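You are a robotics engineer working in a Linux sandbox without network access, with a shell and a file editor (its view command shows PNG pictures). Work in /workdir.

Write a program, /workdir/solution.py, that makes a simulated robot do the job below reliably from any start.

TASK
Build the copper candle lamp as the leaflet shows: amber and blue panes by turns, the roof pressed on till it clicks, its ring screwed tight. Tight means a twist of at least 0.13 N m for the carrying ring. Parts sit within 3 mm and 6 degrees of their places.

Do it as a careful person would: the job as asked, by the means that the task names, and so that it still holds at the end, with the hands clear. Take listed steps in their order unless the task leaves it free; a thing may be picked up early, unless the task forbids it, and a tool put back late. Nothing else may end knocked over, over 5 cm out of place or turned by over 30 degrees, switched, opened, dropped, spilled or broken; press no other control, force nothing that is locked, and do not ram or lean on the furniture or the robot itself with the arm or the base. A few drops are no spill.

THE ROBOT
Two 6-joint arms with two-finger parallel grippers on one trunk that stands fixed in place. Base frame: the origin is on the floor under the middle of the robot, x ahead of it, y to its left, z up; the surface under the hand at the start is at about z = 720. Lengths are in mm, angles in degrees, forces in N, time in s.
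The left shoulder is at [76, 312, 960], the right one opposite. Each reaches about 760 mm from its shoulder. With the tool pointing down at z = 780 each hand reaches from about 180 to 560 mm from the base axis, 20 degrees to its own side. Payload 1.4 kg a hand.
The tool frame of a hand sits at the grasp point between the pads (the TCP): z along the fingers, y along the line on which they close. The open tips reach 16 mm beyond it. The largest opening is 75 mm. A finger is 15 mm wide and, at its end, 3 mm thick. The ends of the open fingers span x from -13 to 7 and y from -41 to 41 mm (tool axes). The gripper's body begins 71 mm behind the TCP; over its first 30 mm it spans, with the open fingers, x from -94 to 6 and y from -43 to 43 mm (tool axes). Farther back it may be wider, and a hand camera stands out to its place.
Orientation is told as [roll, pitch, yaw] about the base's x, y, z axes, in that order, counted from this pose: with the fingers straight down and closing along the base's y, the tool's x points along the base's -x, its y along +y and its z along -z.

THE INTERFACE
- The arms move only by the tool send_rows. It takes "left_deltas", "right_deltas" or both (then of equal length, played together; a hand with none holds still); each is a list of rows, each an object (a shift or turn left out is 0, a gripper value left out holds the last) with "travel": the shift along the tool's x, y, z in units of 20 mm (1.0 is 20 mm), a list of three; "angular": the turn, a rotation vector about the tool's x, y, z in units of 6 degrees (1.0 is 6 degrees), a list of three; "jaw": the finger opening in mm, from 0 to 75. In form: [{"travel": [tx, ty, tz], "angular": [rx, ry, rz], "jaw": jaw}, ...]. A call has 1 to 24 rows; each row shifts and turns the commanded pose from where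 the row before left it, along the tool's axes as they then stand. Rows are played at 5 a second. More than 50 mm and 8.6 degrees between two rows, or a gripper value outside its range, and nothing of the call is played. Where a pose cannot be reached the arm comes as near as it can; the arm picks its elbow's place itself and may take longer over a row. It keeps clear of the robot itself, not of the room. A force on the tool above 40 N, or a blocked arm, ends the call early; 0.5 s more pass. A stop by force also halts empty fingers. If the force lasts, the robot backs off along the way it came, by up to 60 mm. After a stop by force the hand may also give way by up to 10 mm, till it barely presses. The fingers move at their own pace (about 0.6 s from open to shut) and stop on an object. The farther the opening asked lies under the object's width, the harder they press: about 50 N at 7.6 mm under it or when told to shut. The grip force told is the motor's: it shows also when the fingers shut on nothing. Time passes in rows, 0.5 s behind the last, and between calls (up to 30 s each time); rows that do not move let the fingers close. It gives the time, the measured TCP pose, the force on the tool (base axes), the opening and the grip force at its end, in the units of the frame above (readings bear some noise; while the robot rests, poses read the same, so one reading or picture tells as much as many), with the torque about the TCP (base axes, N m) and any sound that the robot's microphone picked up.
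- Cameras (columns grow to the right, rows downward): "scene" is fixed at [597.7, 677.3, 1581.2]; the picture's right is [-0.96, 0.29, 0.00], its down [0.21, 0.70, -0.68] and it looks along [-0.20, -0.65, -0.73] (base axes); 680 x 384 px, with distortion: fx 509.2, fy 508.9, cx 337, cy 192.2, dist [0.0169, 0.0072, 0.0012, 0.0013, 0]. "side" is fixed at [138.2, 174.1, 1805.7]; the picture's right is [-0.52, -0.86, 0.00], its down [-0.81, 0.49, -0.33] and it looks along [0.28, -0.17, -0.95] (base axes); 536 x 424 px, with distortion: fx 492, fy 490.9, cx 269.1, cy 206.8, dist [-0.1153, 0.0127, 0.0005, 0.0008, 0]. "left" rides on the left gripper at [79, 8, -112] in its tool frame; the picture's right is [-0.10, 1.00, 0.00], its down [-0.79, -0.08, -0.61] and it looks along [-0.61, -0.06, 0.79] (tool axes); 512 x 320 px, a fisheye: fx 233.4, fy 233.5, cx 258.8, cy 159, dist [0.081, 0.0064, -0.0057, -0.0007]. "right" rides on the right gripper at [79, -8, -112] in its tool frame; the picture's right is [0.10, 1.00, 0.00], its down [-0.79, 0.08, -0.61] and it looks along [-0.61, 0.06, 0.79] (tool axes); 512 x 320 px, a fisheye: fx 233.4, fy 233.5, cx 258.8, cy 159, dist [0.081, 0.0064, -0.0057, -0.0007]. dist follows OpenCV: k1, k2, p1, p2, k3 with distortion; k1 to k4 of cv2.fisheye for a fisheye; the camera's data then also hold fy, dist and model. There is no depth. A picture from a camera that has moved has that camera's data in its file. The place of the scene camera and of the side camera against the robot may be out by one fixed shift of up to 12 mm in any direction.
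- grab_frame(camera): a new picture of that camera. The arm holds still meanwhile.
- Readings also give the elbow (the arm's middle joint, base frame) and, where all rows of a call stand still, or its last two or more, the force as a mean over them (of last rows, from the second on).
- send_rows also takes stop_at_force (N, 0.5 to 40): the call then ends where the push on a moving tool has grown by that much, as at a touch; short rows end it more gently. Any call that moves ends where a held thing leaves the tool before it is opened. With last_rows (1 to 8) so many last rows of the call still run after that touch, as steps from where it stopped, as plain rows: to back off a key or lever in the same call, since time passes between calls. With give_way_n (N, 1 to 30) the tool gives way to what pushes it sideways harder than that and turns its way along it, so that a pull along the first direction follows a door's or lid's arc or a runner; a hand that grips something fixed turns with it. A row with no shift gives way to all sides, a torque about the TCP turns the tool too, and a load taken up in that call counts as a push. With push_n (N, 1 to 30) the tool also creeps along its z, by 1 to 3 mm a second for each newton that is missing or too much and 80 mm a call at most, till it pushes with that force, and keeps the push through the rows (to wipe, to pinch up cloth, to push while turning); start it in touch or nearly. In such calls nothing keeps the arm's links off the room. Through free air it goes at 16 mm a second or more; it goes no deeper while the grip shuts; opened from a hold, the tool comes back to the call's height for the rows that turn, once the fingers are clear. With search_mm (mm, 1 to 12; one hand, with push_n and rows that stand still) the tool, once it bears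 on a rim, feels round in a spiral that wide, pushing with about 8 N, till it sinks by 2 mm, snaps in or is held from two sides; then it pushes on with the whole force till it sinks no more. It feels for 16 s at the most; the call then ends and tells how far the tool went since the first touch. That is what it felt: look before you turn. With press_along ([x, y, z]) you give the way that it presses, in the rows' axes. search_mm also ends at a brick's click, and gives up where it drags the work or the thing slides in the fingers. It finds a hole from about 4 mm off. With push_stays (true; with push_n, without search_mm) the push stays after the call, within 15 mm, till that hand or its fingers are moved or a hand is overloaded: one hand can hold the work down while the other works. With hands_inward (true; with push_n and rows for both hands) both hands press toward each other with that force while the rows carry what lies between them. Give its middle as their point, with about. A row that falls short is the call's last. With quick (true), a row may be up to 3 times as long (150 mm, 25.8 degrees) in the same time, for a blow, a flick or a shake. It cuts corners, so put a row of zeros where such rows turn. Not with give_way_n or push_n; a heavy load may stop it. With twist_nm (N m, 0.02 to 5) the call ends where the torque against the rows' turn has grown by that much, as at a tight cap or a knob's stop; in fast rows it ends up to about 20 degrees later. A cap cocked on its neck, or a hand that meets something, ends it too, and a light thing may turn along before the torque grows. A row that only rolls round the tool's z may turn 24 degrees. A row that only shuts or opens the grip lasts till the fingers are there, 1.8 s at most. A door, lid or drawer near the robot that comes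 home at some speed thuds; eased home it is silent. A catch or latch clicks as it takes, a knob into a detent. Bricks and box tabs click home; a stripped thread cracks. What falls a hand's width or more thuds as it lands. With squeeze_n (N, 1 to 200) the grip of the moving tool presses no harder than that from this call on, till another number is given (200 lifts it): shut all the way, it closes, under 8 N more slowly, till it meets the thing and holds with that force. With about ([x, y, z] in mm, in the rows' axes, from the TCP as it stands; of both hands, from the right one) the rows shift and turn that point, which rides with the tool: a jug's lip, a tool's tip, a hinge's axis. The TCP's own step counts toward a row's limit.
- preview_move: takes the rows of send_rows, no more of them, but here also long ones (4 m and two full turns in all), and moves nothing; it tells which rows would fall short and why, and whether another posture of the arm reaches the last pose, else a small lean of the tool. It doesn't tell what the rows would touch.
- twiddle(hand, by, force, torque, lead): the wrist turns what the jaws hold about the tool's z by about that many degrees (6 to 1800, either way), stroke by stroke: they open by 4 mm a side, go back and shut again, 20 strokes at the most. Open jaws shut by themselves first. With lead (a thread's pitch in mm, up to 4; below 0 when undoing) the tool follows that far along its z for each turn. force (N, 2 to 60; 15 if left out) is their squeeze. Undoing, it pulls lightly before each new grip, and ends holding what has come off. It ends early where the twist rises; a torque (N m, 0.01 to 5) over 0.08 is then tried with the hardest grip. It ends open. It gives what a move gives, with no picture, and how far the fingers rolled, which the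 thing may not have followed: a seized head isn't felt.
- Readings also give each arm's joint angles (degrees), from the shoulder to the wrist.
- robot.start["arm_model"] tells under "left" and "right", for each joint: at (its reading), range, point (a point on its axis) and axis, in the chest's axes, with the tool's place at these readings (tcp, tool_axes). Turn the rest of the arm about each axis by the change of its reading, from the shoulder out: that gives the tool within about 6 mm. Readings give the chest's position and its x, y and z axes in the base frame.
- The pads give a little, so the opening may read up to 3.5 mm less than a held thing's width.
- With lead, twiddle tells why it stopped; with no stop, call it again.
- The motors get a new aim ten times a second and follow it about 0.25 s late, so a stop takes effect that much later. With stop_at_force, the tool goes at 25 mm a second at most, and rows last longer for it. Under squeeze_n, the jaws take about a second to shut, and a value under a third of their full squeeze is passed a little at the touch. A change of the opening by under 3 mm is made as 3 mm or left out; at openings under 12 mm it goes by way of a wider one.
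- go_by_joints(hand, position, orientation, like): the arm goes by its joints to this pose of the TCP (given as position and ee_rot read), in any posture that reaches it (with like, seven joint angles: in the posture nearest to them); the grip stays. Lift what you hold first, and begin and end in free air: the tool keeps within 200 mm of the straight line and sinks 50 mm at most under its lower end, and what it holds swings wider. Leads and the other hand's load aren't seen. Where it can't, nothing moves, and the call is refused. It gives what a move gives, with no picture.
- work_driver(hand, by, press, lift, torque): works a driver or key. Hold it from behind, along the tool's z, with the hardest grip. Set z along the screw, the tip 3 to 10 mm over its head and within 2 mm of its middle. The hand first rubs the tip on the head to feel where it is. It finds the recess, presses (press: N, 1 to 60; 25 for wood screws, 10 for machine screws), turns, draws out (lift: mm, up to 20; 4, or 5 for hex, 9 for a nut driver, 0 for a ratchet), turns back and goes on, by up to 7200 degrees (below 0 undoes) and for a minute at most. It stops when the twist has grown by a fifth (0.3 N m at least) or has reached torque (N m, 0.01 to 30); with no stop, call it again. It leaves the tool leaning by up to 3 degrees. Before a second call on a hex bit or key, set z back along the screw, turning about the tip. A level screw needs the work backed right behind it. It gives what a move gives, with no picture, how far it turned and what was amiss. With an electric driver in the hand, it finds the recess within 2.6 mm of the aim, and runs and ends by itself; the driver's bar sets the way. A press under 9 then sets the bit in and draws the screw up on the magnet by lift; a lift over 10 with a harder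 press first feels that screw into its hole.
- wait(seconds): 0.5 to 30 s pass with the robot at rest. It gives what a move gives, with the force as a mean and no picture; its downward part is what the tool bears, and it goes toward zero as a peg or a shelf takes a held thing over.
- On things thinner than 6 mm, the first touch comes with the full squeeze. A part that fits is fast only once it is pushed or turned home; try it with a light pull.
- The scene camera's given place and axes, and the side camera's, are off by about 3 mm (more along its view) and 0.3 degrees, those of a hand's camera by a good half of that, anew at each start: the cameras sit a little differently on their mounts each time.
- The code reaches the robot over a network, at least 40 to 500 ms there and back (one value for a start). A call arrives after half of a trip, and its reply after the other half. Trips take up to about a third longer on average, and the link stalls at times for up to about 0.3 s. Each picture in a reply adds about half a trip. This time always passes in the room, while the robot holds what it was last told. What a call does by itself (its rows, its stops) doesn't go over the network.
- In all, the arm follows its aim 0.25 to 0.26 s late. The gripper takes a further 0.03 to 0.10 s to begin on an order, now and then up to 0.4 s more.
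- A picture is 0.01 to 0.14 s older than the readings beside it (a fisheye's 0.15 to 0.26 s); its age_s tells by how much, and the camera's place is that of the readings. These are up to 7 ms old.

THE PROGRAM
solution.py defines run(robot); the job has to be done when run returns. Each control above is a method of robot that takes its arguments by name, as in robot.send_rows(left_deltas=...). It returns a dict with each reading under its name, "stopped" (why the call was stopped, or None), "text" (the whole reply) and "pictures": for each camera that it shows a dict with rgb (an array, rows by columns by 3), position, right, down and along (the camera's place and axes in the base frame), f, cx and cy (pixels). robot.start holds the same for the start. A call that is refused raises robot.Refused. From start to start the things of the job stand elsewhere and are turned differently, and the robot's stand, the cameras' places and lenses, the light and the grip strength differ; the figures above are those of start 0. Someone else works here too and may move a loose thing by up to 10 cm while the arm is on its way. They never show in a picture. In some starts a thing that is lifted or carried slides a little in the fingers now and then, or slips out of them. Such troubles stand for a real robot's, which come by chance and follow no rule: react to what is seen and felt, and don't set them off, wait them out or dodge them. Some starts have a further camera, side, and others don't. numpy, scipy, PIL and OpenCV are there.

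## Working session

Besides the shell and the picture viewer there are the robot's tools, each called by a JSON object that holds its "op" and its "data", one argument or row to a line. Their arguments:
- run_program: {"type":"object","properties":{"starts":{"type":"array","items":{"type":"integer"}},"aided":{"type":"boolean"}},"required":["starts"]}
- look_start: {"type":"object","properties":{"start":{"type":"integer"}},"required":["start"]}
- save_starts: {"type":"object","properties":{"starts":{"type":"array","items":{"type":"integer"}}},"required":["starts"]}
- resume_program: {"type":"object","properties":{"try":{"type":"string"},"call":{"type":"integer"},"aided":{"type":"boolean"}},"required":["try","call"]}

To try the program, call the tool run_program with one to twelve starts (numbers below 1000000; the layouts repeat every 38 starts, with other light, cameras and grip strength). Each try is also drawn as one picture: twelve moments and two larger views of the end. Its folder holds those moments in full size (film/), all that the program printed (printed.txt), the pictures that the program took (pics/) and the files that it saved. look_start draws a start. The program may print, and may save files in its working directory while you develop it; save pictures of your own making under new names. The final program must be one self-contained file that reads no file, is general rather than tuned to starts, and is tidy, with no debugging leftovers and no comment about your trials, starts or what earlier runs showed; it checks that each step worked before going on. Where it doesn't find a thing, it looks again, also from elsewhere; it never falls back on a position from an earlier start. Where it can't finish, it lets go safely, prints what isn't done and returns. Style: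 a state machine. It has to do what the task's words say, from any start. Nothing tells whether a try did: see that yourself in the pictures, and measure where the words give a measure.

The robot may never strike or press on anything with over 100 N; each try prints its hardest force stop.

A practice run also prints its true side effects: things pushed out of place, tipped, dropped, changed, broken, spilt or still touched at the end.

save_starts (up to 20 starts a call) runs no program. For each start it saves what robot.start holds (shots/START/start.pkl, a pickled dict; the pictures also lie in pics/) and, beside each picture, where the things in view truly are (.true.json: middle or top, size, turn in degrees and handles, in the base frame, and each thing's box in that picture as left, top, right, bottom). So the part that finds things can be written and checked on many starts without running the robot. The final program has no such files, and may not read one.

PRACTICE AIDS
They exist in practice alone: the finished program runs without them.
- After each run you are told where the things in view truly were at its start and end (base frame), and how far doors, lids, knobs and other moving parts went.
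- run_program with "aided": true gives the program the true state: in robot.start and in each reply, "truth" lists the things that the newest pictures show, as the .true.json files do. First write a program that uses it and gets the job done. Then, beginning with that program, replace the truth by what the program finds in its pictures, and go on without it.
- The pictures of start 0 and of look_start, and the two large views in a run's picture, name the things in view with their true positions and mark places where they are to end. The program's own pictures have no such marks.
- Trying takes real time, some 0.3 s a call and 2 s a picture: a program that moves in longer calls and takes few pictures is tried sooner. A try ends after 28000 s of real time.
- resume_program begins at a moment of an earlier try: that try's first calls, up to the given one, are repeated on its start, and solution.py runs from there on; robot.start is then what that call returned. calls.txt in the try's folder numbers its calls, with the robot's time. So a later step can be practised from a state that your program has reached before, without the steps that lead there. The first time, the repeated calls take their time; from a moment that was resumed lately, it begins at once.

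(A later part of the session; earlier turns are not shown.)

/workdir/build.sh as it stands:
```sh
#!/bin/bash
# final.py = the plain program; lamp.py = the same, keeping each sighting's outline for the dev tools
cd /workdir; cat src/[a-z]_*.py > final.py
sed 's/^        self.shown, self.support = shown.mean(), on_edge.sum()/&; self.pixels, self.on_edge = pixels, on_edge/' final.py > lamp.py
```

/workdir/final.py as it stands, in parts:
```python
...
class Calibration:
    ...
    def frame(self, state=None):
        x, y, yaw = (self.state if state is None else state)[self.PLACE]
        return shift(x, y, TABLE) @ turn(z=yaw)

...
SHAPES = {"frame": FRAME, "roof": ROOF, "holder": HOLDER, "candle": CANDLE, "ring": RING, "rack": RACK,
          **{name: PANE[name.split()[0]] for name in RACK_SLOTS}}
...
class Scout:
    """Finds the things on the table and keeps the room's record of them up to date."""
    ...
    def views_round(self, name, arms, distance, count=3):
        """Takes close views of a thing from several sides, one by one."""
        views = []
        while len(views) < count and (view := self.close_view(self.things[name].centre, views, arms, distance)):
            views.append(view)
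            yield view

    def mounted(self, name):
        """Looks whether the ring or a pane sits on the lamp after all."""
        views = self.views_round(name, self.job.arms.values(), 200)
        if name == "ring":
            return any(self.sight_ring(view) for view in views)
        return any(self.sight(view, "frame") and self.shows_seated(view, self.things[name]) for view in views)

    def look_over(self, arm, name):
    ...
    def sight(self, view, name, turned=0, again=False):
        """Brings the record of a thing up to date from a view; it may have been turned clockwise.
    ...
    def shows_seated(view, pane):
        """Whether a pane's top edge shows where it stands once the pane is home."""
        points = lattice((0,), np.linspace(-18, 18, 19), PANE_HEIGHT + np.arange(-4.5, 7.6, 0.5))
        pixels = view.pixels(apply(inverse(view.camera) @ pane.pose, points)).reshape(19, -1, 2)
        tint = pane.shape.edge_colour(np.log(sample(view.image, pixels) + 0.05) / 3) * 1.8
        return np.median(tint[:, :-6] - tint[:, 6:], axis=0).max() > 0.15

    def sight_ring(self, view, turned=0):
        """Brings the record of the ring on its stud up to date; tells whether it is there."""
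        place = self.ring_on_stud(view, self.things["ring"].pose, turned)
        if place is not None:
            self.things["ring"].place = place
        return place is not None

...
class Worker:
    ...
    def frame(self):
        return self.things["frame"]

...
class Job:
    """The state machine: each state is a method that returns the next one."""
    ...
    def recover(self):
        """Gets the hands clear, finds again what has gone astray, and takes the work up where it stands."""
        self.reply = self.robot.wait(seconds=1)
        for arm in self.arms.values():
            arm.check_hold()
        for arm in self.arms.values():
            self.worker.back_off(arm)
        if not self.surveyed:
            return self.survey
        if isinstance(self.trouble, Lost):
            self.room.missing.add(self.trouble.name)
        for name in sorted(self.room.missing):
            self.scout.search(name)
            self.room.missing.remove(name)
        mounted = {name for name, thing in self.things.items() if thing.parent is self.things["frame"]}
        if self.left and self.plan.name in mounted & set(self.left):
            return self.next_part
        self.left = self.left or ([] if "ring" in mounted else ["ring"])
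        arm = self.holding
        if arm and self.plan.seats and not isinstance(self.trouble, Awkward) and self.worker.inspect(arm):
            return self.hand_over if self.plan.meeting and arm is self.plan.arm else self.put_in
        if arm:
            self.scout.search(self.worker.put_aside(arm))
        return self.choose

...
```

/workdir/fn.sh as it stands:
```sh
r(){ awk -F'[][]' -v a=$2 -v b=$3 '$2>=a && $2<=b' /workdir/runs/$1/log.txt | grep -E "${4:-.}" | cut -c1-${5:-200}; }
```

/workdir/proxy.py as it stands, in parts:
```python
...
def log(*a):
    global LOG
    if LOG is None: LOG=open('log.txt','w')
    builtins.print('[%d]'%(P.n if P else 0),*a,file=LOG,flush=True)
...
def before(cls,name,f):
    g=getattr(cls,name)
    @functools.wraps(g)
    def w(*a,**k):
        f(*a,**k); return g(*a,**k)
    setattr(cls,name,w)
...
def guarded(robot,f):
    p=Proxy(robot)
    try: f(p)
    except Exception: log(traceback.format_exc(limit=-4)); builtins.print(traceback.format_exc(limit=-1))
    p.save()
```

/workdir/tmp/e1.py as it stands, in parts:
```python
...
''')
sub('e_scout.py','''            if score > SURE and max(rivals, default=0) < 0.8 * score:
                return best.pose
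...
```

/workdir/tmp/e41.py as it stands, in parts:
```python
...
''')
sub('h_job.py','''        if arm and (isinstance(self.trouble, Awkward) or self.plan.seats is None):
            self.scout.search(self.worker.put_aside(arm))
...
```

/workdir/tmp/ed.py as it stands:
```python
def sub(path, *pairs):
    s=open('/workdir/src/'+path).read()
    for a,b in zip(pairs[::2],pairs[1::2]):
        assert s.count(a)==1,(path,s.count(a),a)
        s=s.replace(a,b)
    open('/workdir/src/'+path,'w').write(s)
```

```bash
cd /workdir && grep -n "np.arange(-4.5, 7.6, 0.5)\|for name in sorted(self.room.missing)\|def mounted" src/*.py && cd tmp && cat ed.py && python - <<'E'
from ed import sub
sub('e_scout.py','np.arange(-4.5, 7.6, 0.5)','np.arange(-4.5, 10.6, 0.5)',
'''        """Looks whether the ring or a pane sits on the lamp after all."""
        views = self.views_round(name, self.job.arms.values(), 200)
        if name == "ring":
            return any(self.sight_ring(view) for view in views)
        return any(self.sight(view, "frame") and self.shows_seated(view, self.things[name]) for view in views)
''','''        """Looks whether the ring or a pane sits on the lamp after all; a pane's check needs a clear view of the frame."""
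        views = self.views_round(name, self.job.arms.values(), 200, 5)
        if name == "ring":
            return any(self.sight_ring(view) for view in views)
        clear = (view for view in views if self.sight(view, "frame", again=True).match > 0.45)
        return any(self.shows_seated(view, self.things[name]) for view in clear)
''')
sub('h_job.py','for name in sorted(self.room.missing):','for name in sorted(self.room.missing, key=list(SHAPES).index):')
E
cd .. && ./build.sh && awk 'length>132' final.py; python tmp/unused.py; diff tmp/final_067.py final.py; grep -n "missing" final.py
cat > dev_alarm.py <<'E'
import sys; sys.path.insert(0,'/workdir')
from proxy import *
real=Scout.shows_seated; ARMED=[False]
def seated(view,pane):
    r=real(view,pane); log('  seated',r,'(forced false)' if ARMED[0] else '')
    if ARMED[0]: ARMED[0]=False; return False
    return r
Scout.shows_seated=staticmethod(seated)
before(Worker,'fit_pane',lambda *a: ARMED.__setitem__(0,True))
Job.press_roof=lambda j: j.withdraw
def run(robot): guarded(robot,lambda p: Job(p).run())
E
cp dev_alarm.py solution.py
```

```text
src/e_scout.py:228:    def mounted(self, name):
src/e_scout.py:268:        points = lattice((0,), np.linspace(-18, 18, 19), PANE_HEIGHT + np.arange(-4.5, 7.6, 0.5))
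src/h_job.py:124:        for name in sorted(self.room.missing):
def sub(path, *pairs):
    s=open('/workdir/src/'+path).read()
    for a,b in zip(pairs[::2],pairs[1::2]):
        assert s.count(a)==1,(path,s.count(a),a)
        s=s.replace(a,b)
    open('/workdir/src/'+path,'w').write(s)
unused ['_']
1302,1303c1302,1303
<         """Looks whether the ring or a pane sits on the lamp after all."""
<         views = self.views_round(name, self.job.arms.values(), 200)
---
>         """Looks whether the ring or a pane sits on the lamp after all; a pane's check needs a clear view of the frame."""
>         views = self.views_round(name, self.job.arms.values(), 200, 5)
1306c1306,1307
<         return any(self.sight(view, "frame") and self.shows_seated(view, self.things[name]) for view in views)
---
>         clear = (view for view in views if self.sight(view, "frame", again=True).match > 0.45)
>         return any(self.shows_seated(view, self.things[name]) for view in clear)
1341c1342
<         points = lattice((0,), np.linspace(-18, 18, 19), PANE_HEIGHT + np.arange(-4.5, 7.6, 0.5))
---
>         points = lattice((0,), np.linspace(-18, 18, 19), PANE_HEIGHT + np.arange(-4.5, 10.6, 0.5))
2207c2208
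<         for name in sorted(self.room.missing):
---
>         for name in sorted(self.room.missing, key=list(SHAPES).index):
770:        self.things, self.missing = {}, set()
1046:        """Notices a part that has left the fingers, and records it as missing below the hand."""
1050:            room.missing.add(name)
2207:            self.room.missing.add(self.trouble.name)
2208:        for name in sorted(self.room.missing, key=list(SHAPES).index):
2210:            self.room.missing.remove(name)
```

{"op": "run_program", "data": {
  "starts": [175,176]
}}

```text
start 175: the program ran to its end; ended at 640 s after 386 calls; force stops 0; side effects: none; picture: runs/070_start175/film.png
truly, at the start (base frame, mm): copper frame middle [468.0, -20.0, 780.0], turned -178.0 degrees; candle holder middle [546.0, -158.0, 743.0], turned -4.0 degrees; short candle middle [347.0, -50.0, 750.0], turned 102.0 degrees; amber pane middle [390.0, 231.0, 777.0], turned -104.0 degrees; blue pane middle [369.0, 148.0, 777.0], turned -104.0 degrees; amber pane middle [417.0, 135.0, 777.0], turned -104.0 degrees; blue pane middle [438.0, 219.0, 777.0], turned -104.0 degrees; amber pane middle [487.0, 207.0, 777.0], turned -104.0 degrees; blue pane middle [466.0, 123.0, 777.0], turned -104.0 degrees; copper roof middle [512.0, -279.0, 765.0], turned -94.0 degrees; carrying ring middle [332.0, -152.0, 728.0], turned -100.0 degrees; pane rack middle [428.0, 177.0, 732.0], turned -104.0 degrees; button peg middle [390.0, 440.0, 748.0], turned 180.0 degrees; button peg middle [440.0, 440.0, 748.0], turned 180.0 degrees; cedar rail middle [495.0, 440.0, 801.0], turned -90.0 degrees; rail rack middle [475.0, 440.0, 733.0], turned -90.0 degrees
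truly, at the end (base frame, mm): copper frame middle [332.0, 10.0, 780.0], turned 162.0 degrees; candle holder middle [331.0, 10.0, 756.0], turned -5.0 degrees; short candle middle [331.0, 10.0, 791.0], turned 106.0 degrees; amber pane middle [348.0, 61.0, 789.0], turned 162.0 degrees; blue pane middle [296.0, 50.0, 789.0], turned -138.0 degrees; amber pane middle [368.0, -30.0, 789.0], turned -138.0 degrees; blue pane middle [385.0, 22.0, 789.0], turned -78.0 degrees; amber pane middle [279.0, -1.0, 789.0], turned -78.0 degrees; blue pane middle [315.0, -42.0, 789.0], turned 162.0 degrees; copper roof middle [331.0, 10.0, 878.0], turned 42.0 degrees; carrying ring middle [332.0, -152.0, 728.0], turned -100.0 degrees; button peg middle [390.0, 440.0, 748.0], turned 180.0 degrees; cedar rail middle [495.0, 440.0, 801.0], turned -90.0 degrees; button peg middle [440.0, 440.0, 748.0], turned 180.0 degrees; rail rack middle [475.0, 440.0, 733.0], turned -90.0 degrees; cedar rail middle [555.0, 440.0, 801.0], turned -90.0 degrees

start 176: the program ran to its end; ended at 562 s after 369 calls; force stops 0; side effects: none; picture: runs/070_start176/film.png
truly, at the start (base frame, mm): copper frame middle [421.0, -50.0, 780.0], turned -131.0 degrees; candle holder middle [488.0, -284.0, 743.0], turned 18.0 degrees; short candle middle [390.0, 109.0, 750.0], turned -58.0 degrees; amber pane middle [473.0, 227.0, 777.0], turned -95.0 degrees; blue pane middle [466.0, 141.0, 777.0], turned -95.0 degrees; amber pane middle [516.0, 137.0, 777.0], turned -95.0 degrees; blue pane middle [523.0, 223.0, 777.0], turned -95.0 degrees; amber pane middle [573.0, 219.0, 777.0], turned -95.0 degrees; blue pane middle [566.0, 133.0, 777.0], turned -95.0 degrees; copper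 roof middle [629.0, -280.0, 765.0], turned 88.0 degrees; carrying ring middle [493.0, -388.0, 728.0], turned -61.0 degrees; button peg middle [440.0, 440.0, 748.0], turned 180.0 degrees; button peg middle [490.0, 440.0, 748.0], turned 180.0 degrees; cedar rail middle [545.0, 440.0, 801.0], turned -90.0 degrees; drilled stile middle [390.0, 700.0, 738.0], turned -90.0 degrees; rail rack middle [525.0, 440.0, 733.0], turned -90.0 degrees
truly, at the end (base frame, mm): copper frame middle [377.0, 21.0, 780.0], turned -129.0 degrees; candle holder middle [377.0, 21.0, 756.0], turned 36.0 degrees; short candle middle [378.0, 21.0, 791.0], turned -38.0 degrees; amber pane middle [369.0, -32.0, 789.0], turned 171.0 degrees; blue pane middle [327.0, 2.0, 789.0], turned -69.0 degrees; amber pane middle [335.0, 55.0, 789.0], turned -129.0 degrees; blue pane middle [386.0, 74.0, 789.0], turned 171.0 degrees; amber pane middle [428.0, 41.0, 789.0], turned -69.0 degrees; blue pane middle [419.0, -13.0, 789.0], turned -129.0 degrees; copper roof middle [378.0, 21.0, 878.0], turned 111.0 degrees; carrying ring middle [493.0, -388.0, 728.0], turned -61.0 degrees; button peg middle [440.0, 440.0, 748.0], turned 180.0 degrees; button peg middle [490.0, 440.0, 748.0], turned 180.0 degrees; cedar rail middle [545.0, 440.0, 801.0], turned -90.0 degrees; rail rack middle [525.0, 440.0, 733.0], turned -90.0 degrees; cedar rail middle [605.0, 440.0, 801.0], turned -90.0 degrees
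```

```bash
cd /workdir && cp final.py solution.py && cp final.py tmp/final_071.py; for s in 175 176; do grep "seated\|Setback\|Traceback\|Not done" runs/070_start$s/log.txt | tr '\n' ';' | cut -c1-1500; echo; done
```

```text
[146]   seated True (forced false);[146] Setback: the amber pane 2 is not where it was;[152]   seated True ;[179]   seated True (forced false);[179] Setback: the amber pane 3 is not where it was;[185]   seated True ;[214]   seated True (forced false);[214] Setback: the amber pane 1 is not where it was;[220]   seated True ;[257]   seated True (forced false);[257] Setback: the blue pane 3 is not where it was;[263]   seated True ;[289]   seated True (forced false);[289] Setback: the blue pane 1 is not where it was;[295]   seated True ;[328]   seated True (forced false);[328] Setback: the blue pane 2 is not where it was;[334]   seated True ;[338] Setback: the roof is not where it was;[386] Not done: the roof is not put in; the ring is not put in; the ring is not screwed tight;

[154]   seated True (forced false);[154] Setback: the amber pane 2 is not where it was;[160]   seated True ;[186]   seated True (forced false);[186] Setback: the amber pane 3 is not where it was;[192]   seated True ;[225]   seated True (forced false);[225] Setback: the amber pane 1 is not where it was;[231]   seated True ;[258]   seated True (forced false);[258] Setback: the blue pane 1 is not where it was;[264]   seated True ;[289]   seated True (forced false);[289] Setback: the blue pane 2 is not where it was;[295]   seated True ;[328]   seated True (forced false);[328] Setback: the blue pane 3 is not where it was;[334]   seated True ;[369] Not done: the roof is not put in; the ring is not put in; the ring is not screwed tight;
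```

```bash
cd /workdir && cmp final.py solution.py && . ./fn.sh; r 070_start175 334 356 . 170 | head -30
```

```text
[334]   see frame 0.57/0.62 [335.3 6.9 721.3 yaw 43.2 tilt 0.4] 
[334]   seated True 
[334] STATE choose ['roof'] blue pane 2 left 0.48 meet=False spot=None t=534
[334] STATE pick ['roof'] roof right 0.99 meet=False spot=None t=534
[336]   jaws right 48 -> 47.5 N 0.1
[338]   see roof 0.01/0.74 [515.3 -279.0 720.0 yaw 25.6 tilt 0.0] 
[338] Setback: the roof is not where it was
[338] STATE recover ['roof'] roof right 0.99 meet=False spot=None t=544
[340]   jaws left 75 -> 74.5 N 0.1
[341]   jaws right 60 -> 59.7 N 0.1
[348] cand roof 3 [(0.8, 0.91, 500, -364, 0), (0.34, 0.9, 500, -364, 0), (0.24, 0.92, 500, -362, 0)]
[348] STATE choose ['roof'] roof right 0.99 meet=False spot=None t=560
[348] STATE choose ['roof'] none t=560
[348] STATE choose ['roof'] none t=560
[348] STATE pick ['roof'] roof right 0.14 meet=False spot=None t=560
[349]   jaws right 48 -> 47.5 N 0.1
[351]   see roof 0.87/0.63 [498.9 -360.7 719.4 yaw 25.4 tilt 0.5] 
[353]   see roof 0.94/0.64 [498.7 -360.5 719.4 yaw 25.5 tilt 0.5] 
[355]   see roof 0.82/0.65 [498.9 -360.7 719.3 yaw 25.4 tilt 0.5] 
```

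{"op": "run_program", "data": {
  "starts": [181,182,185,186,187,188,189,190,191,192,194,195]
}}

```text
start 181: the program ran to its end; ended at 738 s after 516 calls; force stops 0; side effects: none; picture: runs/071_start181/film.png
truly, at the start (base frame, mm): copper frame middle [449.0, -63.0, 780.0], turned -179.0 degrees; candle holder middle [387.0, 59.0, 743.0], turned -130.0 degrees; short candle middle [417.0, 206.0, 750.0], turned 125.0 degrees; amber pane middle [482.0, 222.0, 777.0], turned -97.0 degrees; blue pane middle [473.0, 137.0, 777.0], turned -97.0 degrees; amber pane middle [522.0, 131.0, 777.0], turned -97.0 degrees; blue pane middle [532.0, 217.0, 777.0], turned -97.0 degrees; amber pane middle [582.0, 211.0, 777.0], turned -97.0 degrees; blue pane middle [572.0, 125.0, 777.0], turned -97.0 degrees; copper roof middle [571.0, -239.0, 765.0], turned -85.0 degrees; carrying ring middle [413.0, -191.0, 728.0], turned -169.0 degrees; button peg middle [440.0, 490.0, 748.0], turned 180.0 degrees; button peg middle [490.0, 490.0, 748.0], turned 180.0 degrees; cedar rail middle [545.0, 490.0, 801.0], turned -90.0 degrees; rail rack middle [525.0, 490.0, 733.0], turned -90.0 degrees; drilled stile middle [390.0, 750.0, 738.0], turned -90.0 degrees
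truly, at the end (base frame, mm): copper frame middle [387.0, 22.0, 780.0], turned 154.0 degrees; candle holder middle [388.0, 22.0, 756.0], turned -173.0 degrees; short candle middle [389.0, 22.0, 791.0], turned 77.0 degrees; amber pane middle [441.0, 26.0, 789.0], turned -86.0 degrees; blue pane middle [334.0, 19.0, 789.0], turned -86.0 degrees; amber pane middle [357.0, 67.0, 789.0], turned -146.0 degrees; blue pane middle [411.0, 71.0, 789.0], turned 154.0 degrees; amber pane middle [364.0, -26.0, 789.0], turned 154.0 degrees; blue pane middle [418.0, -22.0, 789.0], turned -146.0 degrees; copper roof middle [387.0, 22.0, 877.0], turned -86.0 degrees; carrying ring middle [387.0, 22.0, 940.0], turned 154.0 degrees; button peg middle [440.0, 490.0, 748.0], turned 180.0 degrees; button peg middle [490.0, 490.0, 748.0], turned 180.0 degrees; cedar rail middle [545.0, 490.0, 801.0], turned -90.0 degrees; rail rack middle [525.0, 490.0, 733.0], turned -90.0 degrees; cedar rail middle [605.0, 490.0, 801.0], turned -90.0 degrees
The lamp is built.

start 182: the program ran to its end; ended at 871 s after 621 calls; force stops 0; side effects: none; picture: runs/071_start182/film.png
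truly, at the start (base frame, mm): copper frame middle [548.0, 29.0, 780.0], turned -113.0 degrees; candle holder middle [389.0, -70.0, 743.0], turned 152.0 degrees; short candle middle [353.0, 48.0, 750.0], turned -158.0 degrees; amber pane middle [415.0, 278.0, 777.0], turned -85.0 degrees; blue pane middle [423.0, 192.0, 777.0], turned -85.0 degrees; amber pane middle [472.0, 197.0, 777.0], turned -85.0 degrees; blue pane middle [465.0, 282.0, 777.0], turned -85.0 degrees; amber pane middle [514.0, 287.0, 777.0], turned -85.0 degrees; blue pane middle [522.0, 201.0, 777.0], turned -85.0 degrees; copper roof middle [544.0, -182.0, 765.0], turned -91.0 degrees; carrying ring middle [422.0, -157.0, 728.0], turned 113.0 degrees; pane rack middle [468.0, 240.0, 732.0], turned -85.0 degrees; button peg middle [440.0, 540.0, 748.0], turned 180.0 degrees; button peg middle [490.0, 540.0, 748.0], turned 180.0 degrees; cedar rail middle [545.0, 540.0, 801.0], turned -90.0 degrees; rail rack middle [525.0, 540.0, 733.0], turned -90.0 degrees
truly, at the end (base frame, mm): copper frame middle [386.0, 50.0, 780.0], turned -139.0 degrees; candle holder middle [386.0, 50.0, 756.0], turned 152.0 degrees; short candle middle [386.0, 50.0, 791.0], turned 150.0 degrees; amber pane middle [368.0, -1.0, 789.0], turned 161.0 degrees; blue pane middle [404.0, 102.0, 789.0], turned 161.0 degrees; amber pane middle [351.0, 91.0, 789.0], turned -139.0 degrees; blue pane middle [333.0, 40.0, 789.0], turned -79.0 degrees; amber pane middle [440.0, 60.0, 789.0], turned -79.0 degrees; blue pane middle [422.0, 9.0, 789.0], turned -139.0 degrees; copper roof middle [386.0, 50.0, 877.0], turned -19.0 degrees; carrying ring middle [386.0, 50.0, 940.0], turned 161.0 degrees; button peg middle [440.0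, 540.0, 748.0], turned 180.0 degrees; pane rack middle [468.0, 240.0, 732.0], turned -85.0 degrees; button peg middle [490.0, 540.0, 748.0], turned 180.0 degrees; cedar rail middle [545.0, 540.0, 801.0], turned -90.0 degrees; rail rack middle [525.0, 540.0, 733.0], turned -90.0 degrees
The lamp is built.

start 185: the program ran to its end; ended at 831 s after 580 calls; force stops 0; side effects: none; picture: runs/071_start185/film.png
truly, at the start (base frame, mm): copper frame middle [484.0, 4.0, 780.0], turned -62.0 degrees; candle holder middle [529.0, -132.0, 743.0], turned 179.0 degrees; short candle middle [365.0, 178.0, 750.0], turned -2.0 degrees; amber pane middle [474.0, 274.0, 777.0], turned -98.0 degrees; blue pane middle [462.0, 189.0, 777.0], turned -98.0 degrees; amber pane middle [512.0, 181.0, 777.0], turned -98.0 degrees; blue pane middle [524.0, 267.0, 777.0], turned -98.0 degrees; amber pane middle [573.0, 259.0, 777.0], turned -98.0 degrees; blue pane middle [561.0, 174.0, 777.0], turned -98.0 degrees; copper roof middle [579.0, -260.0, 765.0], turned -88.0 degrees; carrying ring middle [382.0, -177.0, 728.0], turned -153.0 degrees; pane rack middle [518.0, 224.0, 732.0], turned -98.0 degrees; button peg middle [440.0, 490.0, 748.0], turned 180.0 degrees; button peg middle [490.0, 490.0, 748.0], turned 180.0 degrees; cedar rail middle [545.0, 490.0, 801.0], turned -90.0 degrees; rail rack middle [525.0, 490.0, 733.0], turned -90.0 degrees
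truly, at the end (base frame, mm): copper frame middle [389.0, 73.0, 780.0], turned -98.0 degrees; candle holder middle [389.0, 74.0, 756.0], turned 139.0 degrees; short candle middle [390.0, 74.0, 791.0], turned -69.0 degrees; amber pane middle [336.0, 81.0, 789.0], turned -98.0 degrees; blue pane middle [369.0, 123.0, 789.0], turned -158.0 degrees; amber pane middle [422.0, 116.0, 789.0], turned 142.0 degrees; blue pane middle [356.0, 30.0, 789.0], turned 142.0 degrees; amber pane middle [409.0, 23.0, 789.0], turned -158.0 degrees; blue pane middle [442.0, 66.0, 789.0], turned -98.0 degrees; copper roof middle [389.0, 73.0, 877.0], turned -99.0 degrees; carrying ring middle [389.0, 73.0, 940.0], turned -123.0 degrees; button peg middle [440.0, 490.0, 748.0], turned 180.0 degrees; button peg middle [490.0, 490.0, 748.0], turned 180.0 degrees; cedar rail middle [545.0, 490.0, 801.0], turned -90.0 degrees; rail rack middle [525.0, 490.0, 733.0], turned -90.0 degrees; pane rack middle [518.0, 224.0, 732.0], turned -98.0 degrees
The lamp is built.

start 186: the program ran to its end; ended at 894 s after 568 calls; force stops 0; side effects: none; picture: runs/071_start186/film.png
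truly, at the start (base frame, mm): copper frame middle [543.0, 5.0, 780.0], turned -110.0 degrees; candle holder middle [380.0, -190.0, 743.0], turned -86.0 degrees; short candle middle [355.0, 107.0, 750.0], turned 141.0 degrees; amber pane middle [497.0, 296.0, 777.0], turned -108.0 degrees; blue pane middle [470.0, 215.0, 777.0], turned -108.0 degrees; amber pane middle [518.0, 199.0, 777.0], turned -108.0 degrees; blue pane middle [544.0, 281.0, 777.0], turned -108.0 degrees; amber pane middle [592.0, 265.0, 777.0], turned -108.0 degrees; blue pane middle [565.0, 184.0, 777.0], turned -108.0 degrees; copper roof middle [557.0, -216.0, 765.0], turned -103.0 degrees; carrying ring middle [381.0, -24.0, 728.0], turned 106.0 degrees; button peg middle [440.0, 490.0, 748.0], turned 180.0 degrees; drilled stile middle [390.0, 750.0, 738.0], turned -90.0 degrees; button peg middle [490.0, 490.0, 748.0], turned 180.0 degrees; cedar rail middle [545.0, 490.0, 801.0], turned -90.0 degrees; plain stile middle [465.0, 750.0, 738.0], turned -90.0 degrees
truly, at the end (base frame, mm): copper frame middle [384.0, 99.0, 780.0], turned -140.0 degrees; candle holder middle [385.0, 98.0, 756.0], turned -62.0 degrees; short candle middle [385.0, 98.0, 791.0], turned 127.0 degrees; amber pane middle [331.0, 89.0, 789.0], turned -80.0 degrees; blue pane middle [366.0, 47.0, 789.0], turned 160.0 degrees; amber pane middle [402.0, 150.0, 789.0], turned 160.0 degrees; blue pane middle [350.0, 140.0, 789.0], turned -140.0 degrees; amber pane middle [419.0, 57.0, 789.0], turned -140.0 degrees; blue pane middle [437.0, 108.0, 789.0], turned -80.0 degrees; copper roof middle [384.0, 99.0, 877.0], turned -20.0 degrees; carrying ring middle [384.0, 99.0, 940.0], turned 160.0 degrees; button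 peg middle [440.0, 490.0, 748.0], turned 180.0 degrees; button peg middle [490.0, 490.0, 748.0], turned 180.0 degrees; cedar rail middle [545.0, 490.0, 801.0], turned -90.0 degrees; rail rack middle [525.0, 490.0, 733.0], turned -90.0 degrees; pane rack middle [531.0, 240.0, 732.0], turned -108.0 degrees
The lamp is built.

start 187: the program ran to its end; ended at 848 s after 505 calls; force stops 0; side effects: tl rack tipped; picture: runs/071_start187/film.png
truly, at the start (base frame, mm): copper frame middle [457.0, -40.0, 780.0], turned -164.0 degrees; candle holder middle [302.0, -92.0, 743.0], turned -65.0 degrees; short candle middle [323.0, 156.0, 750.0], turned -102.0 degrees; amber pane middle [416.0, 198.0, 777.0], turned -79.0 degrees; blue pane middle [432.0, 114.0, 777.0], turned -79.0 degrees; amber pane middle [481.0, 123.0, 777.0], turned -79.0 degrees; blue pane middle [465.0, 208.0, 777.0], turned -79.0 degrees; amber pane middle [514.0, 217.0, 777.0], turned -79.0 degrees; blue pane middle [530.0, 132.0, 777.0], turned -79.0 degrees; copper roof middle [491.0, -369.0, 765.0], turned -80.0 degrees; carrying ring middle [353.0, -282.0, 728.0], turned 166.0 degrees; button peg middle [390.0, 440.0, 748.0], turned 180.0 degrees; button peg middle [440.0, 440.0, 748.0], turned 180.0 degrees; cedar rail middle [495.0, 440.0, 801.0], turned -90.0 degrees; drilled stile middle [340.0, 700.0, 738.0], turned -90.0 degrees; rail rack middle [475.0, 440.0, 733.0], turned -90.0 degrees
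truly, at the end (base frame, mm): copper frame middle [326.0, 7.0, 780.0], turned -137.0 degrees; candle holder middle [325.0, 7.0, 756.0], turned 5.0 degrees; short candle middle [325.0, 7.0, 791.0], turned -98.0 degrees; amber pane middle [422.0, 202.0, 721.0], turned -165.0 degrees; blue pane middle [460.0, 157.0, 774.0], turned -74.0 degrees; amber pane middle [289.0, 47.0, 789.0], turned -137.0 degrees; blue pane middle [389.0, 191.0, 747.0], turned -162.0 degrees; amber pane middle [349.0, 179.0, 746.0], turned -157.0 degrees; blue pane middle [277.0, 243.0, 721.0], turned -23.0 degrees; copper roof middle [491.0, -369.0, 765.0], turned -80.0 degrees; carrying ring middle [353.0, -282.0, 728.0], turned 166.0 degrees; button peg middle [390.0, 440.0, 748.0], turned 180.0 degrees; pane rack middle [385.0, 197.0, 796.0], turned -71.0 degrees; cedar rail middle [495.0, 440.0, 801.0], turned -90.0 degrees; button peg middle [440.0, 440.0, 748.0], turned 180.0 degrees; rail rack middle [475.0, 440.0, 733.0], turned -90.0 degrees
Setback: the amber pane 2 has slipped out of the fingers
Setback: the frame is not where it was
Setback: the amber pane 3 is not where it was
Setback: the rack is nowhere to be seen
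Setback: the rack is nowhere to be seen
Setback: the rack is nowhere to be seen
Setback: the rack is nowhere to be seen
Setback: the rack is nowhere to be seen
Setback: the rack is nowhere to be seen
Not done: the amber pane 1 is not put in; the amber pane 3 is not put in; the blue pane 1 is not put in; the blue pane 2 is not put in; the blue pane 3 is not put in; the roof is not put in; the ring is not put in; the ring is not screwed tight

start 188: the program ran to its end; ended at 794 s after 542 calls; force stops 0; side effects: none; picture: runs/071_start188/film.png
truly, at the start (base frame, mm): copper frame middle [425.0, -55.0, 780.0], turned -175.0 degrees; candle holder middle [294.0, -74.0, 743.0], turned 28.0 degrees; short candle middle [248.0, 130.0, 750.0], turned -101.0 degrees; amber pane middle [318.0, 228.0, 777.0], turned -90.0 degrees; blue pane middle [318.0, 142.0, 777.0], turned -90.0 degrees; amber pane middle [368.0, 142.0, 777.0], turned -90.0 degrees; blue pane middle [368.0, 228.0, 777.0], turned -90.0 degrees; amber pane middle [418.0, 229.0, 777.0], turned -90.0 degrees; blue pane middle [418.0, 143.0, 777.0], turned -90.0 degrees; copper roof middle [545.0, -287.0, 765.0], turned -117.0 degrees; carrying ring middle [362.0, -227.0, 728.0], turned 83.0 degrees; pane rack middle [368.0, 185.0, 732.0], turned -90.0 degrees; cedar rail middle [445.0, 490.0, 801.0], turned -90.0 degrees; button peg middle [390.0, 490.0, 748.0], turned 180.0 degrees; button peg middle [340.0, 490.0, 748.0], turned 180.0 degrees; cedar rail middle [505.0, 490.0, 801.0], turned -90.0 degrees
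truly, at the end (base frame, mm): copper frame middle [325.0, 7.0, 780.0], turned 146.0 degrees; candle holder middle [324.0, 7.0, 756.0], turned 15.0 degrees; short candle middle [324.0, 7.0, 791.0], turned -78.0 degrees; amber pane middle [270.0, 10.0, 789.0], turned -94.0 degrees; blue pane middle [300.0, 56.0, 789.0], turned -154.0 degrees; amber pane middle [348.0, -41.0, 789.0], turned -154.0 degrees; blue pane middle [295.0, -38.0, 789.0], turned 146.0 degrees; amber pane middle [354.0, 52.0, 789.0], turned 146.0 degrees; blue pane middle [378.0, 4.0, 789.0], turned -94.0 degrees; copper roof middle [325.0, 7.0, 877.0], turned -94.0 degrees; carrying ring middle [325.0, 7.0, 940.0], turned 147.0 degrees; button peg middle [340.0, 490.0, 748.0], turned 180.0 degrees; cedar rail middle [445.0, 490.0, 801.0], turned -90.0 degrees; button peg middle [390.0, 490.0, 748.0], turned 180.0 degrees; cedar rail middle [505.0, 490.0, 801.0], turned -90.0 degrees; rail rack middle [425.0, 490.0, 733.0], turned -90.0 degrees
Setback: the candle is not where it was
The lamp is built.

start 189: the program ran to its end; ended at 787 s after 535 calls; force stops 0; side effects: none; picture: runs/071_start189/film.png
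truly, at the start (base frame, mm): copper frame middle [475.0, 71.0, 780.0], turned -94.0 degrees; candle holder middle [334.0, 5.0, 743.0], turned 165.0 degrees; short candle middle [365.0, 120.0, 750.0], turned 128.0 degrees; amber pane middle [430.0, 346.0, 777.0], turned -84.0 degrees; blue pane middle [440.0, 260.0, 777.0], turned -84.0 degrees; amber pane middle [490.0, 266.0, 777.0], turned -84.0 degrees; blue pane middle [480.0, 352.0, 777.0], turned -84.0 degrees; amber pane middle [530.0, 357.0, 777.0], turned -84.0 degrees; blue pane middle [539.0, 272.0, 777.0], turned -84.0 degrees; copper roof middle [479.0, -129.0, 765.0], turned -107.0 degrees; carrying ring middle [335.0, -107.0, 728.0], turned -151.0 degrees; pane rack middle [485.0, 309.0, 732.0], turned -84.0 degrees; button peg middle [390.0, 540.0, 748.0], turned 180.0 degrees; cedar rail middle [495.0, 540.0, 801.0], turned -90.0 degrees; button peg middle [440.0, 540.0, 748.0], turned 180.0 degrees; rail rack middle [475.0, 540.0, 733.0], turned -90.0 degrees
truly, at the end (base frame, mm): copper frame middle [401.0, 86.0, 780.0], turned -146.0 degrees; candle holder middle [401.0, 86.0, 756.0], turned 156.0 degrees; short candle middle [401.0, 86.0, 791.0], turned 82.0 degrees; amber pane middle [377.0, 37.0, 789.0], turned 154.0 degrees; blue pane middle [347.0, 82.0, 789.0], turned -86.0 degrees; amber pane middle [370.0, 131.0, 789.0], turned -146.0 degrees; blue pane middle [424.0, 135.0, 789.0], turned 154.0 degrees; amber pane middle [454.0, 90.0, 789.0], turned -86.0 degrees; blue pane middle [431.0, 42.0, 789.0], turned -146.0 degrees; copper roof middle [401.0, 86.0, 877.0], turned -86.0 degrees; carrying ring middle [401.0, 86.0, 940.0], turned 154.0 degrees; button peg middle [390.0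, 540.0, 748.0], turned 180.0 degrees; cedar rail middle [495.0, 540.0, 801.0], turned -90.0 degrees; button peg middle [440.0, 540.0, 748.0], turned 180.0 degrees; pane rack middle [485.0, 309.0, 732.0], turned -84.0 degrees; rail rack middle [475.0, 540.0, 733.0], turned -90.0 degrees
The lamp is built.

start 190: the program ran to its end; ended at 989 s after 593 calls; force stops 0; side effects: none; picture: runs/071_start190/film.png
truly, at the start (base frame, mm): copper frame middle [460.0, -56.0, 780.0], turned -146.0 degrees; candle holder middle [440.0, -229.0, 743.0], turned 93.0 degrees; short candle middle [370.0, 97.0, 750.0], turned 65.0 degrees; amber pane middle [509.0, 236.0, 777.0], turned -113.0 degrees; blue pane middle [474.0, 157.0, 777.0], turned -113.0 degrees; amber pane middle [520.0, 137.0, 777.0], turned -113.0 degrees; blue pane middle [554.0, 216.0, 777.0], turned -113.0 degrees; amber pane middle [600.0, 196.0, 777.0], turned -113.0 degrees; blue pane middle [566.0, 117.0, 777.0], turned -113.0 degrees; copper roof middle [572.0, -253.0, 765.0], turned -90.0 degrees; carrying ring middle [460.0, -386.0, 728.0], turned 161.0 degrees; pane rack middle [537.0, 176.0, 732.0], turned -113.0 degrees; button peg middle [440.0, 440.0, 748.0], turned 180.0 degrees; button peg middle [490.0, 440.0, 748.0], turned 180.0 degrees; cedar rail middle [545.0, 440.0, 801.0], turned -90.0 degrees; rail rack middle [525.0, 440.0, 733.0], turned -90.0 degrees
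truly, at the end (base frame, mm): copper frame middle [383.0, 45.0, 780.0], turned -144.0 degrees; candle holder middle [383.0, 45.0, 756.0], turned 88.0 degrees; short candle middle [383.0, 45.0, 791.0], turned 45.0 degrees; amber pane middle [361.0, -4.0, 789.0], turned 156.0 degrees; blue pane middle [329.0, 40.0, 789.0], turned -84.0 degrees; amber pane middle [436.0, 52.0, 789.0], turned -84.0 degrees; blue pane middle [404.0, 95.0, 789.0], turned 156.0 degrees; amber pane middle [351.0, 88.0, 789.0], turned -144.0 degrees; blue pane middle [415.0, 2.0, 789.0], turned -144.0 degrees; copper roof middle [383.0, 45.0, 877.0], turned -84.0 degrees; carrying ring middle [383.0, 45.0, 940.0], turned 146.0 degrees; button peg middle [490.0, 440.0, 748.0], turned 180.0 degrees; cedar rail middle [545.0, 440.0, 801.0], turned -90.0 degrees; rail rack middle [525.0, 440.0, 733.0], turned -90.0 degrees; cedar rail middle [605.0, 440.0, 801.0], turned -90.0 degrees; pane rack middle [537.0, 176.0, 732.0], turned -113.0 degrees
Setback: the candle is not where it was
Setback: the candle is not where it was
The lamp is built.

start 191: the program ran to its end; ended at 577 s after 379 calls; force stops 0; side effects: tl pane3 is still touched; picture: runs/071_start191/film.png
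truly, at the start (base frame, mm): copper frame middle [446.0, -5.0, 780.0], turned -18.0 degrees; candle holder middle [446.0, -338.0, 743.0], turned -13.0 degrees; short candle middle [363.0, 208.0, 750.0], turned 115.0 degrees; amber pane middle [507.0, 241.0, 777.0], turned -88.0 degrees; blue pane middle [510.0, 155.0, 777.0], turned -88.0 degrees; amber pane middle [560.0, 157.0, 777.0], turned -88.0 degrees; blue pane middle [557.0, 243.0, 777.0], turned -88.0 degrees; amber pane middle [607.0, 245.0, 777.0], turned -88.0 degrees; blue pane middle [610.0, 159.0, 777.0], turned -88.0 degrees; copper roof middle [575.0, -230.0, 765.0], turned -90.0 degrees; carrying ring middle [449.0, -144.0, 728.0], turned 162.0 degrees; button peg middle [440.0, 490.0, 748.0], turned 180.0 degrees; button peg middle [490.0, 490.0, 748.0], turned 180.0 degrees; cedar rail middle [545.0, 490.0, 801.0], turned -90.0 degrees; rail rack middle [525.0, 490.0, 733.0], turned -90.0 degrees; drilled stile middle [390.0, 750.0, 738.0], turned -90.0 degrees
truly, at the end (base frame, mm): copper frame middle [446.0, -5.0, 780.0], turned -18.0 degrees; candle holder middle [445.0, -5.0, 756.0], turned 0.0 degrees; short candle middle [445.0, -5.0, 791.0], turned 90.0 degrees; amber pane middle [482.0, -45.0, 789.0], turned -138.0 degrees; blue pane middle [409.0, 35.0, 789.0], turned -138.0 degrees; amber pane middle [393.0, -16.0, 789.0], turned -78.0 degrees; blue pane middle [287.0, -51.0, 849.0], turned -169.0 degrees; amber pane middle [462.0, 47.0, 789.0], turned 162.0 degrees; blue pane middle [498.0, 7.0, 789.0], turned -78.0 degrees; copper roof middle [575.0, -230.0, 765.0], turned -90.0 degrees; carrying ring middle [449.0, -144.0, 728.0], turned 162.0 degrees; pane rack middle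 [558.0, 200.0, 732.0], turned -88.0 degrees
Setback: the blue pane 2 has slipped out of the fingers
Setback: the right hand did not get hold of the blue pane 2
Setback: the left arm finds no free way
Setback: the right hand did not get hold of the blue pane 2
Setback: the right hand did not get hold of the blue pane 2
Setback: the right hand did not get hold of the blue pane 2
Setback: the right hand did not get hold of the blue pane 2
Setback: there is no place for the blue pane 2
Not done: the blue pane 2 is not put in; the roof is not put in; the ring is not put in; the ring is not screwed tight

start 192: the program ran to its end; ended at 746 s after 525 calls; force stops 0; side effects: none; picture: runs/071_start192/film.png
truly, at the start (base frame, mm): copper frame middle [408.0, -50.0, 780.0], turned -95.0 degrees; candle holder middle [539.0, 20.0, 743.0], turned -18.0 degrees; short candle middle [361.0, 169.0, 750.0], turned -17.0 degrees; amber pane middle [495.0, 314.0, 777.0], turned -98.0 degrees; blue pane middle [483.0, 229.0, 777.0], turned -98.0 degrees; amber pane middle [532.0, 222.0, 777.0], turned -98.0 degrees; blue pane middle [544.0, 307.0, 777.0], turned -98.0 degrees; amber pane middle [594.0, 300.0, 777.0], turned -98.0 degrees; blue pane middle [582.0, 214.0, 777.0], turned -98.0 degrees; copper roof middle [572.0, -144.0, 765.0], turned -94.0 degrees; carrying ring middle [430.0, -213.0, 728.0], turned 66.0 degrees; button peg middle [440.0, 590.0, 748.0], turned 180.0 degrees; button peg middle [490.0, 590.0, 748.0], turned 180.0 degrees; cedar rail middle [545.0, 590.0, 801.0], turned -90.0 degrees; rail rack middle [525.0, 590.0, 733.0], turned -90.0 degrees; cedar rail middle [605.0, 590.0, 801.0], turned -90.0 degrees
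truly, at the end (base frame, mm): copper frame middle [384.0, 39.0, 780.0], turned -84.0 degrees; candle holder middle [385.0, 39.0, 756.0], turned -44.0 degrees; short candle middle [385.0, 39.0, 791.0], turned -37.0 degrees; amber pane middle [406.0, 88.0, 789.0], turned 156.0 degrees; blue pane middle [438.0, 44.0, 789.0], turned -84.0 degrees; amber pane middle [331.0, 33.0, 789.0], turned -84.0 degrees; blue pane middle [353.0, 83.0, 789.0], turned -144.0 degrees; amber pane middle [416.0, -6.0, 789.0], turned -144.0 degrees; blue pane middle [362.0, -11.0, 789.0], turned 156.0 degrees; copper roof middle [384.0, 39.0, 877.0], turned -25.0 degrees; carrying ring middle [384.0, 39.0, 940.0], turned 145.0 degrees; button peg middle [440.0, 590.0, 748.0], turned 180.0 degrees; pane rack middle [538.0, 264.0, 732.0], turned -98.0 degrees; button peg middle [490.0, 590.0, 748.0], turned 180.0 degrees; cedar rail middle [545.0, 590.0, 801.0], turned -90.0 degrees; rail rack middle [525.0, 590.0, 733.0], turned -90.0 degrees
The lamp is built.

start 194: the program ran to its end; ended at 1147 s after 611 calls; force stops 0; side effects: none; picture: runs/071_start194/film.png
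truly, at the start (base frame, mm): copper frame middle [408.0, -27.0, 780.0], turned -83.0 degrees; candle holder middle [284.0, -127.0, 743.0], turned 10.0 degrees; short candle middle [266.0, 56.0, 750.0], turned 139.0 degrees; amber pane middle [288.0, 246.0, 777.0], turned -101.0 degrees; blue pane middle [272.0, 162.0, 777.0], turned -101.0 degrees; amber pane middle [321.0, 152.0, 777.0], turned -101.0 degrees; blue pane middle [337.0, 237.0, 777.0], turned -101.0 degrees; amber pane middle [386.0, 227.0, 777.0], turned -101.0 degrees; blue pane middle [370.0, 143.0, 777.0], turned -101.0 degrees; copper roof middle [453.0, -283.0, 765.0], turned -82.0 degrees; carrying ring middle [274.0, -196.0, 728.0], turned 88.0 degrees; pane rack middle [329.0, 194.0, 732.0], turned -101.0 degrees; cedar rail middle [445.0, 440.0, 801.0], turned -90.0 degrees; button peg middle [340.0, 440.0, 748.0], turned 180.0 degrees; button peg middle [390.0, 440.0, 748.0], turned 180.0 degrees; cedar rail middle [505.0, 440.0, 801.0], turned -90.0 degrees
truly, at the end (base frame, mm): copper frame middle [336.0, 2.0, 780.0], turned -88.0 degrees; candle holder middle [337.0, 2.0, 756.0], turned -12.0 degrees; short candle middle [337.0, 2.0, 791.0], turned 119.0 degrees; amber pane middle [362.0, 50.0, 789.0], turned 152.0 degrees; blue pane middle [308.0, 48.0, 789.0], turned -148.0 degrees; amber pane middle [365.0, -44.0, 789.0], turned -148.0 degrees; blue pane middle [390.0, 4.0, 789.0], turned -88.0 degrees; amber pane middle [282.0, 0.0, 789.0], turned -88.0 degrees; blue pane middle [311.0, -46.0, 789.0], turned 152.0 degrees; copper roof middle [336.0, 2.0, 877.0], turned -28.0 degrees; carrying ring middle [336.0, 2.0, 940.0], turned 152.0 degrees; button peg middle [340.0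, 440.0, 748.0], turned 180.0 degrees; cedar rail middle [445.0, 440.0, 801.0], turned -90.0 degrees; button peg middle [390.0, 440.0, 748.0], turned 180.0 degrees; cedar rail middle [505.0, 440.0, 801.0], turned -90.0 degrees; rail rack middle [425.0, 440.0, 733.0], turned -90.0 degrees
Setback: the holder is not where it was
Setback: the holder can't be put in as it is held
The lamp is built.

start 195: the program ran to its end; ended at 858 s after 535 calls; force stops 0; side effects: none; picture: runs/071_start195/film.png
truly, at the start (base frame, mm): copper frame middle [484.0, -56.0, 780.0], turned -86.0 degrees; candle holder middle [333.0, -8.0, 743.0], turned -89.0 degrees; short candle middle [318.0, 129.0, 750.0], turned -118.0 degrees; amber pane middle [394.0, 196.0, 777.0], turned -77.0 degrees; blue pane middle [414.0, 112.0, 777.0], turned -77.0 degrees; amber pane middle [462.0, 123.0, 777.0], turned -77.0 degrees; blue pane middle [443.0, 207.0, 777.0], turned -77.0 degrees; amber pane middle [491.0, 219.0, 777.0], turned -77.0 degrees; blue pane middle [511.0, 135.0, 777.0], turned -77.0 degrees; copper roof middle [522.0, -271.0, 765.0], turned -89.0 degrees; carrying ring middle [367.0, -236.0, 728.0], turned -38.0 degrees; pane rack middle [452.0, 165.0, 732.0], turned -77.0 degrees; button peg middle [390.0, 440.0, 748.0], turned 180.0 degrees; cedar rail middle [495.0, 440.0, 801.0], turned -90.0 degrees; button peg middle [440.0, 440.0, 748.0], turned 180.0 degrees; rail rack middle [475.0, 440.0, 733.0], turned -90.0 degrees
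truly, at the end (base frame, mm): copper frame middle [340.0, -14.0, 780.0], turned -94.0 degrees; candle holder middle [339.0, -14.0, 756.0], turned -146.0 degrees; short candle middle [339.0, -14.0, 791.0], turned 179.0 degrees; amber pane middle [369.0, 31.0, 789.0], turned -34.0 degrees; blue pane middle [315.0, 34.0, 789.0], turned -154.0 degrees; amber pane middle [364.0, -63.0, 789.0], turned -154.0 degrees; blue pane middle [310.0, -59.0, 789.0], turned 146.0 degrees; amber pane middle [286.0, -11.0, 789.0], turned -94.0 degrees; blue pane middle [394.0, -17.0, 789.0], turned -94.0 degrees; copper roof middle [340.0, -14.0, 877.0], turned -34.0 degrees; carrying ring middle [340.0, -14.0, 940.0], turned -34.0 degrees; button peg middle [390.0, 440.0, 748.0], turned 180.0 degrees; cedar rail middle [495.0, 440.0, 801.0], turned -90.0 degrees; button peg middle [440.0, 440.0, 748.0], turned 180.0 degrees; rail rack middle [475.0, 440.0, 733.0], turned -90.0 degrees; cedar rail middle [555.0, 440.0, 801.0], turned -90.0 degrees
Setback: the amber pane 3 does not show as it was held
Setback: the left arm was stopped on its way
Setback: the left arm was stopped on its way
Setback: the ring is not where it was
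The lamp is built.
```

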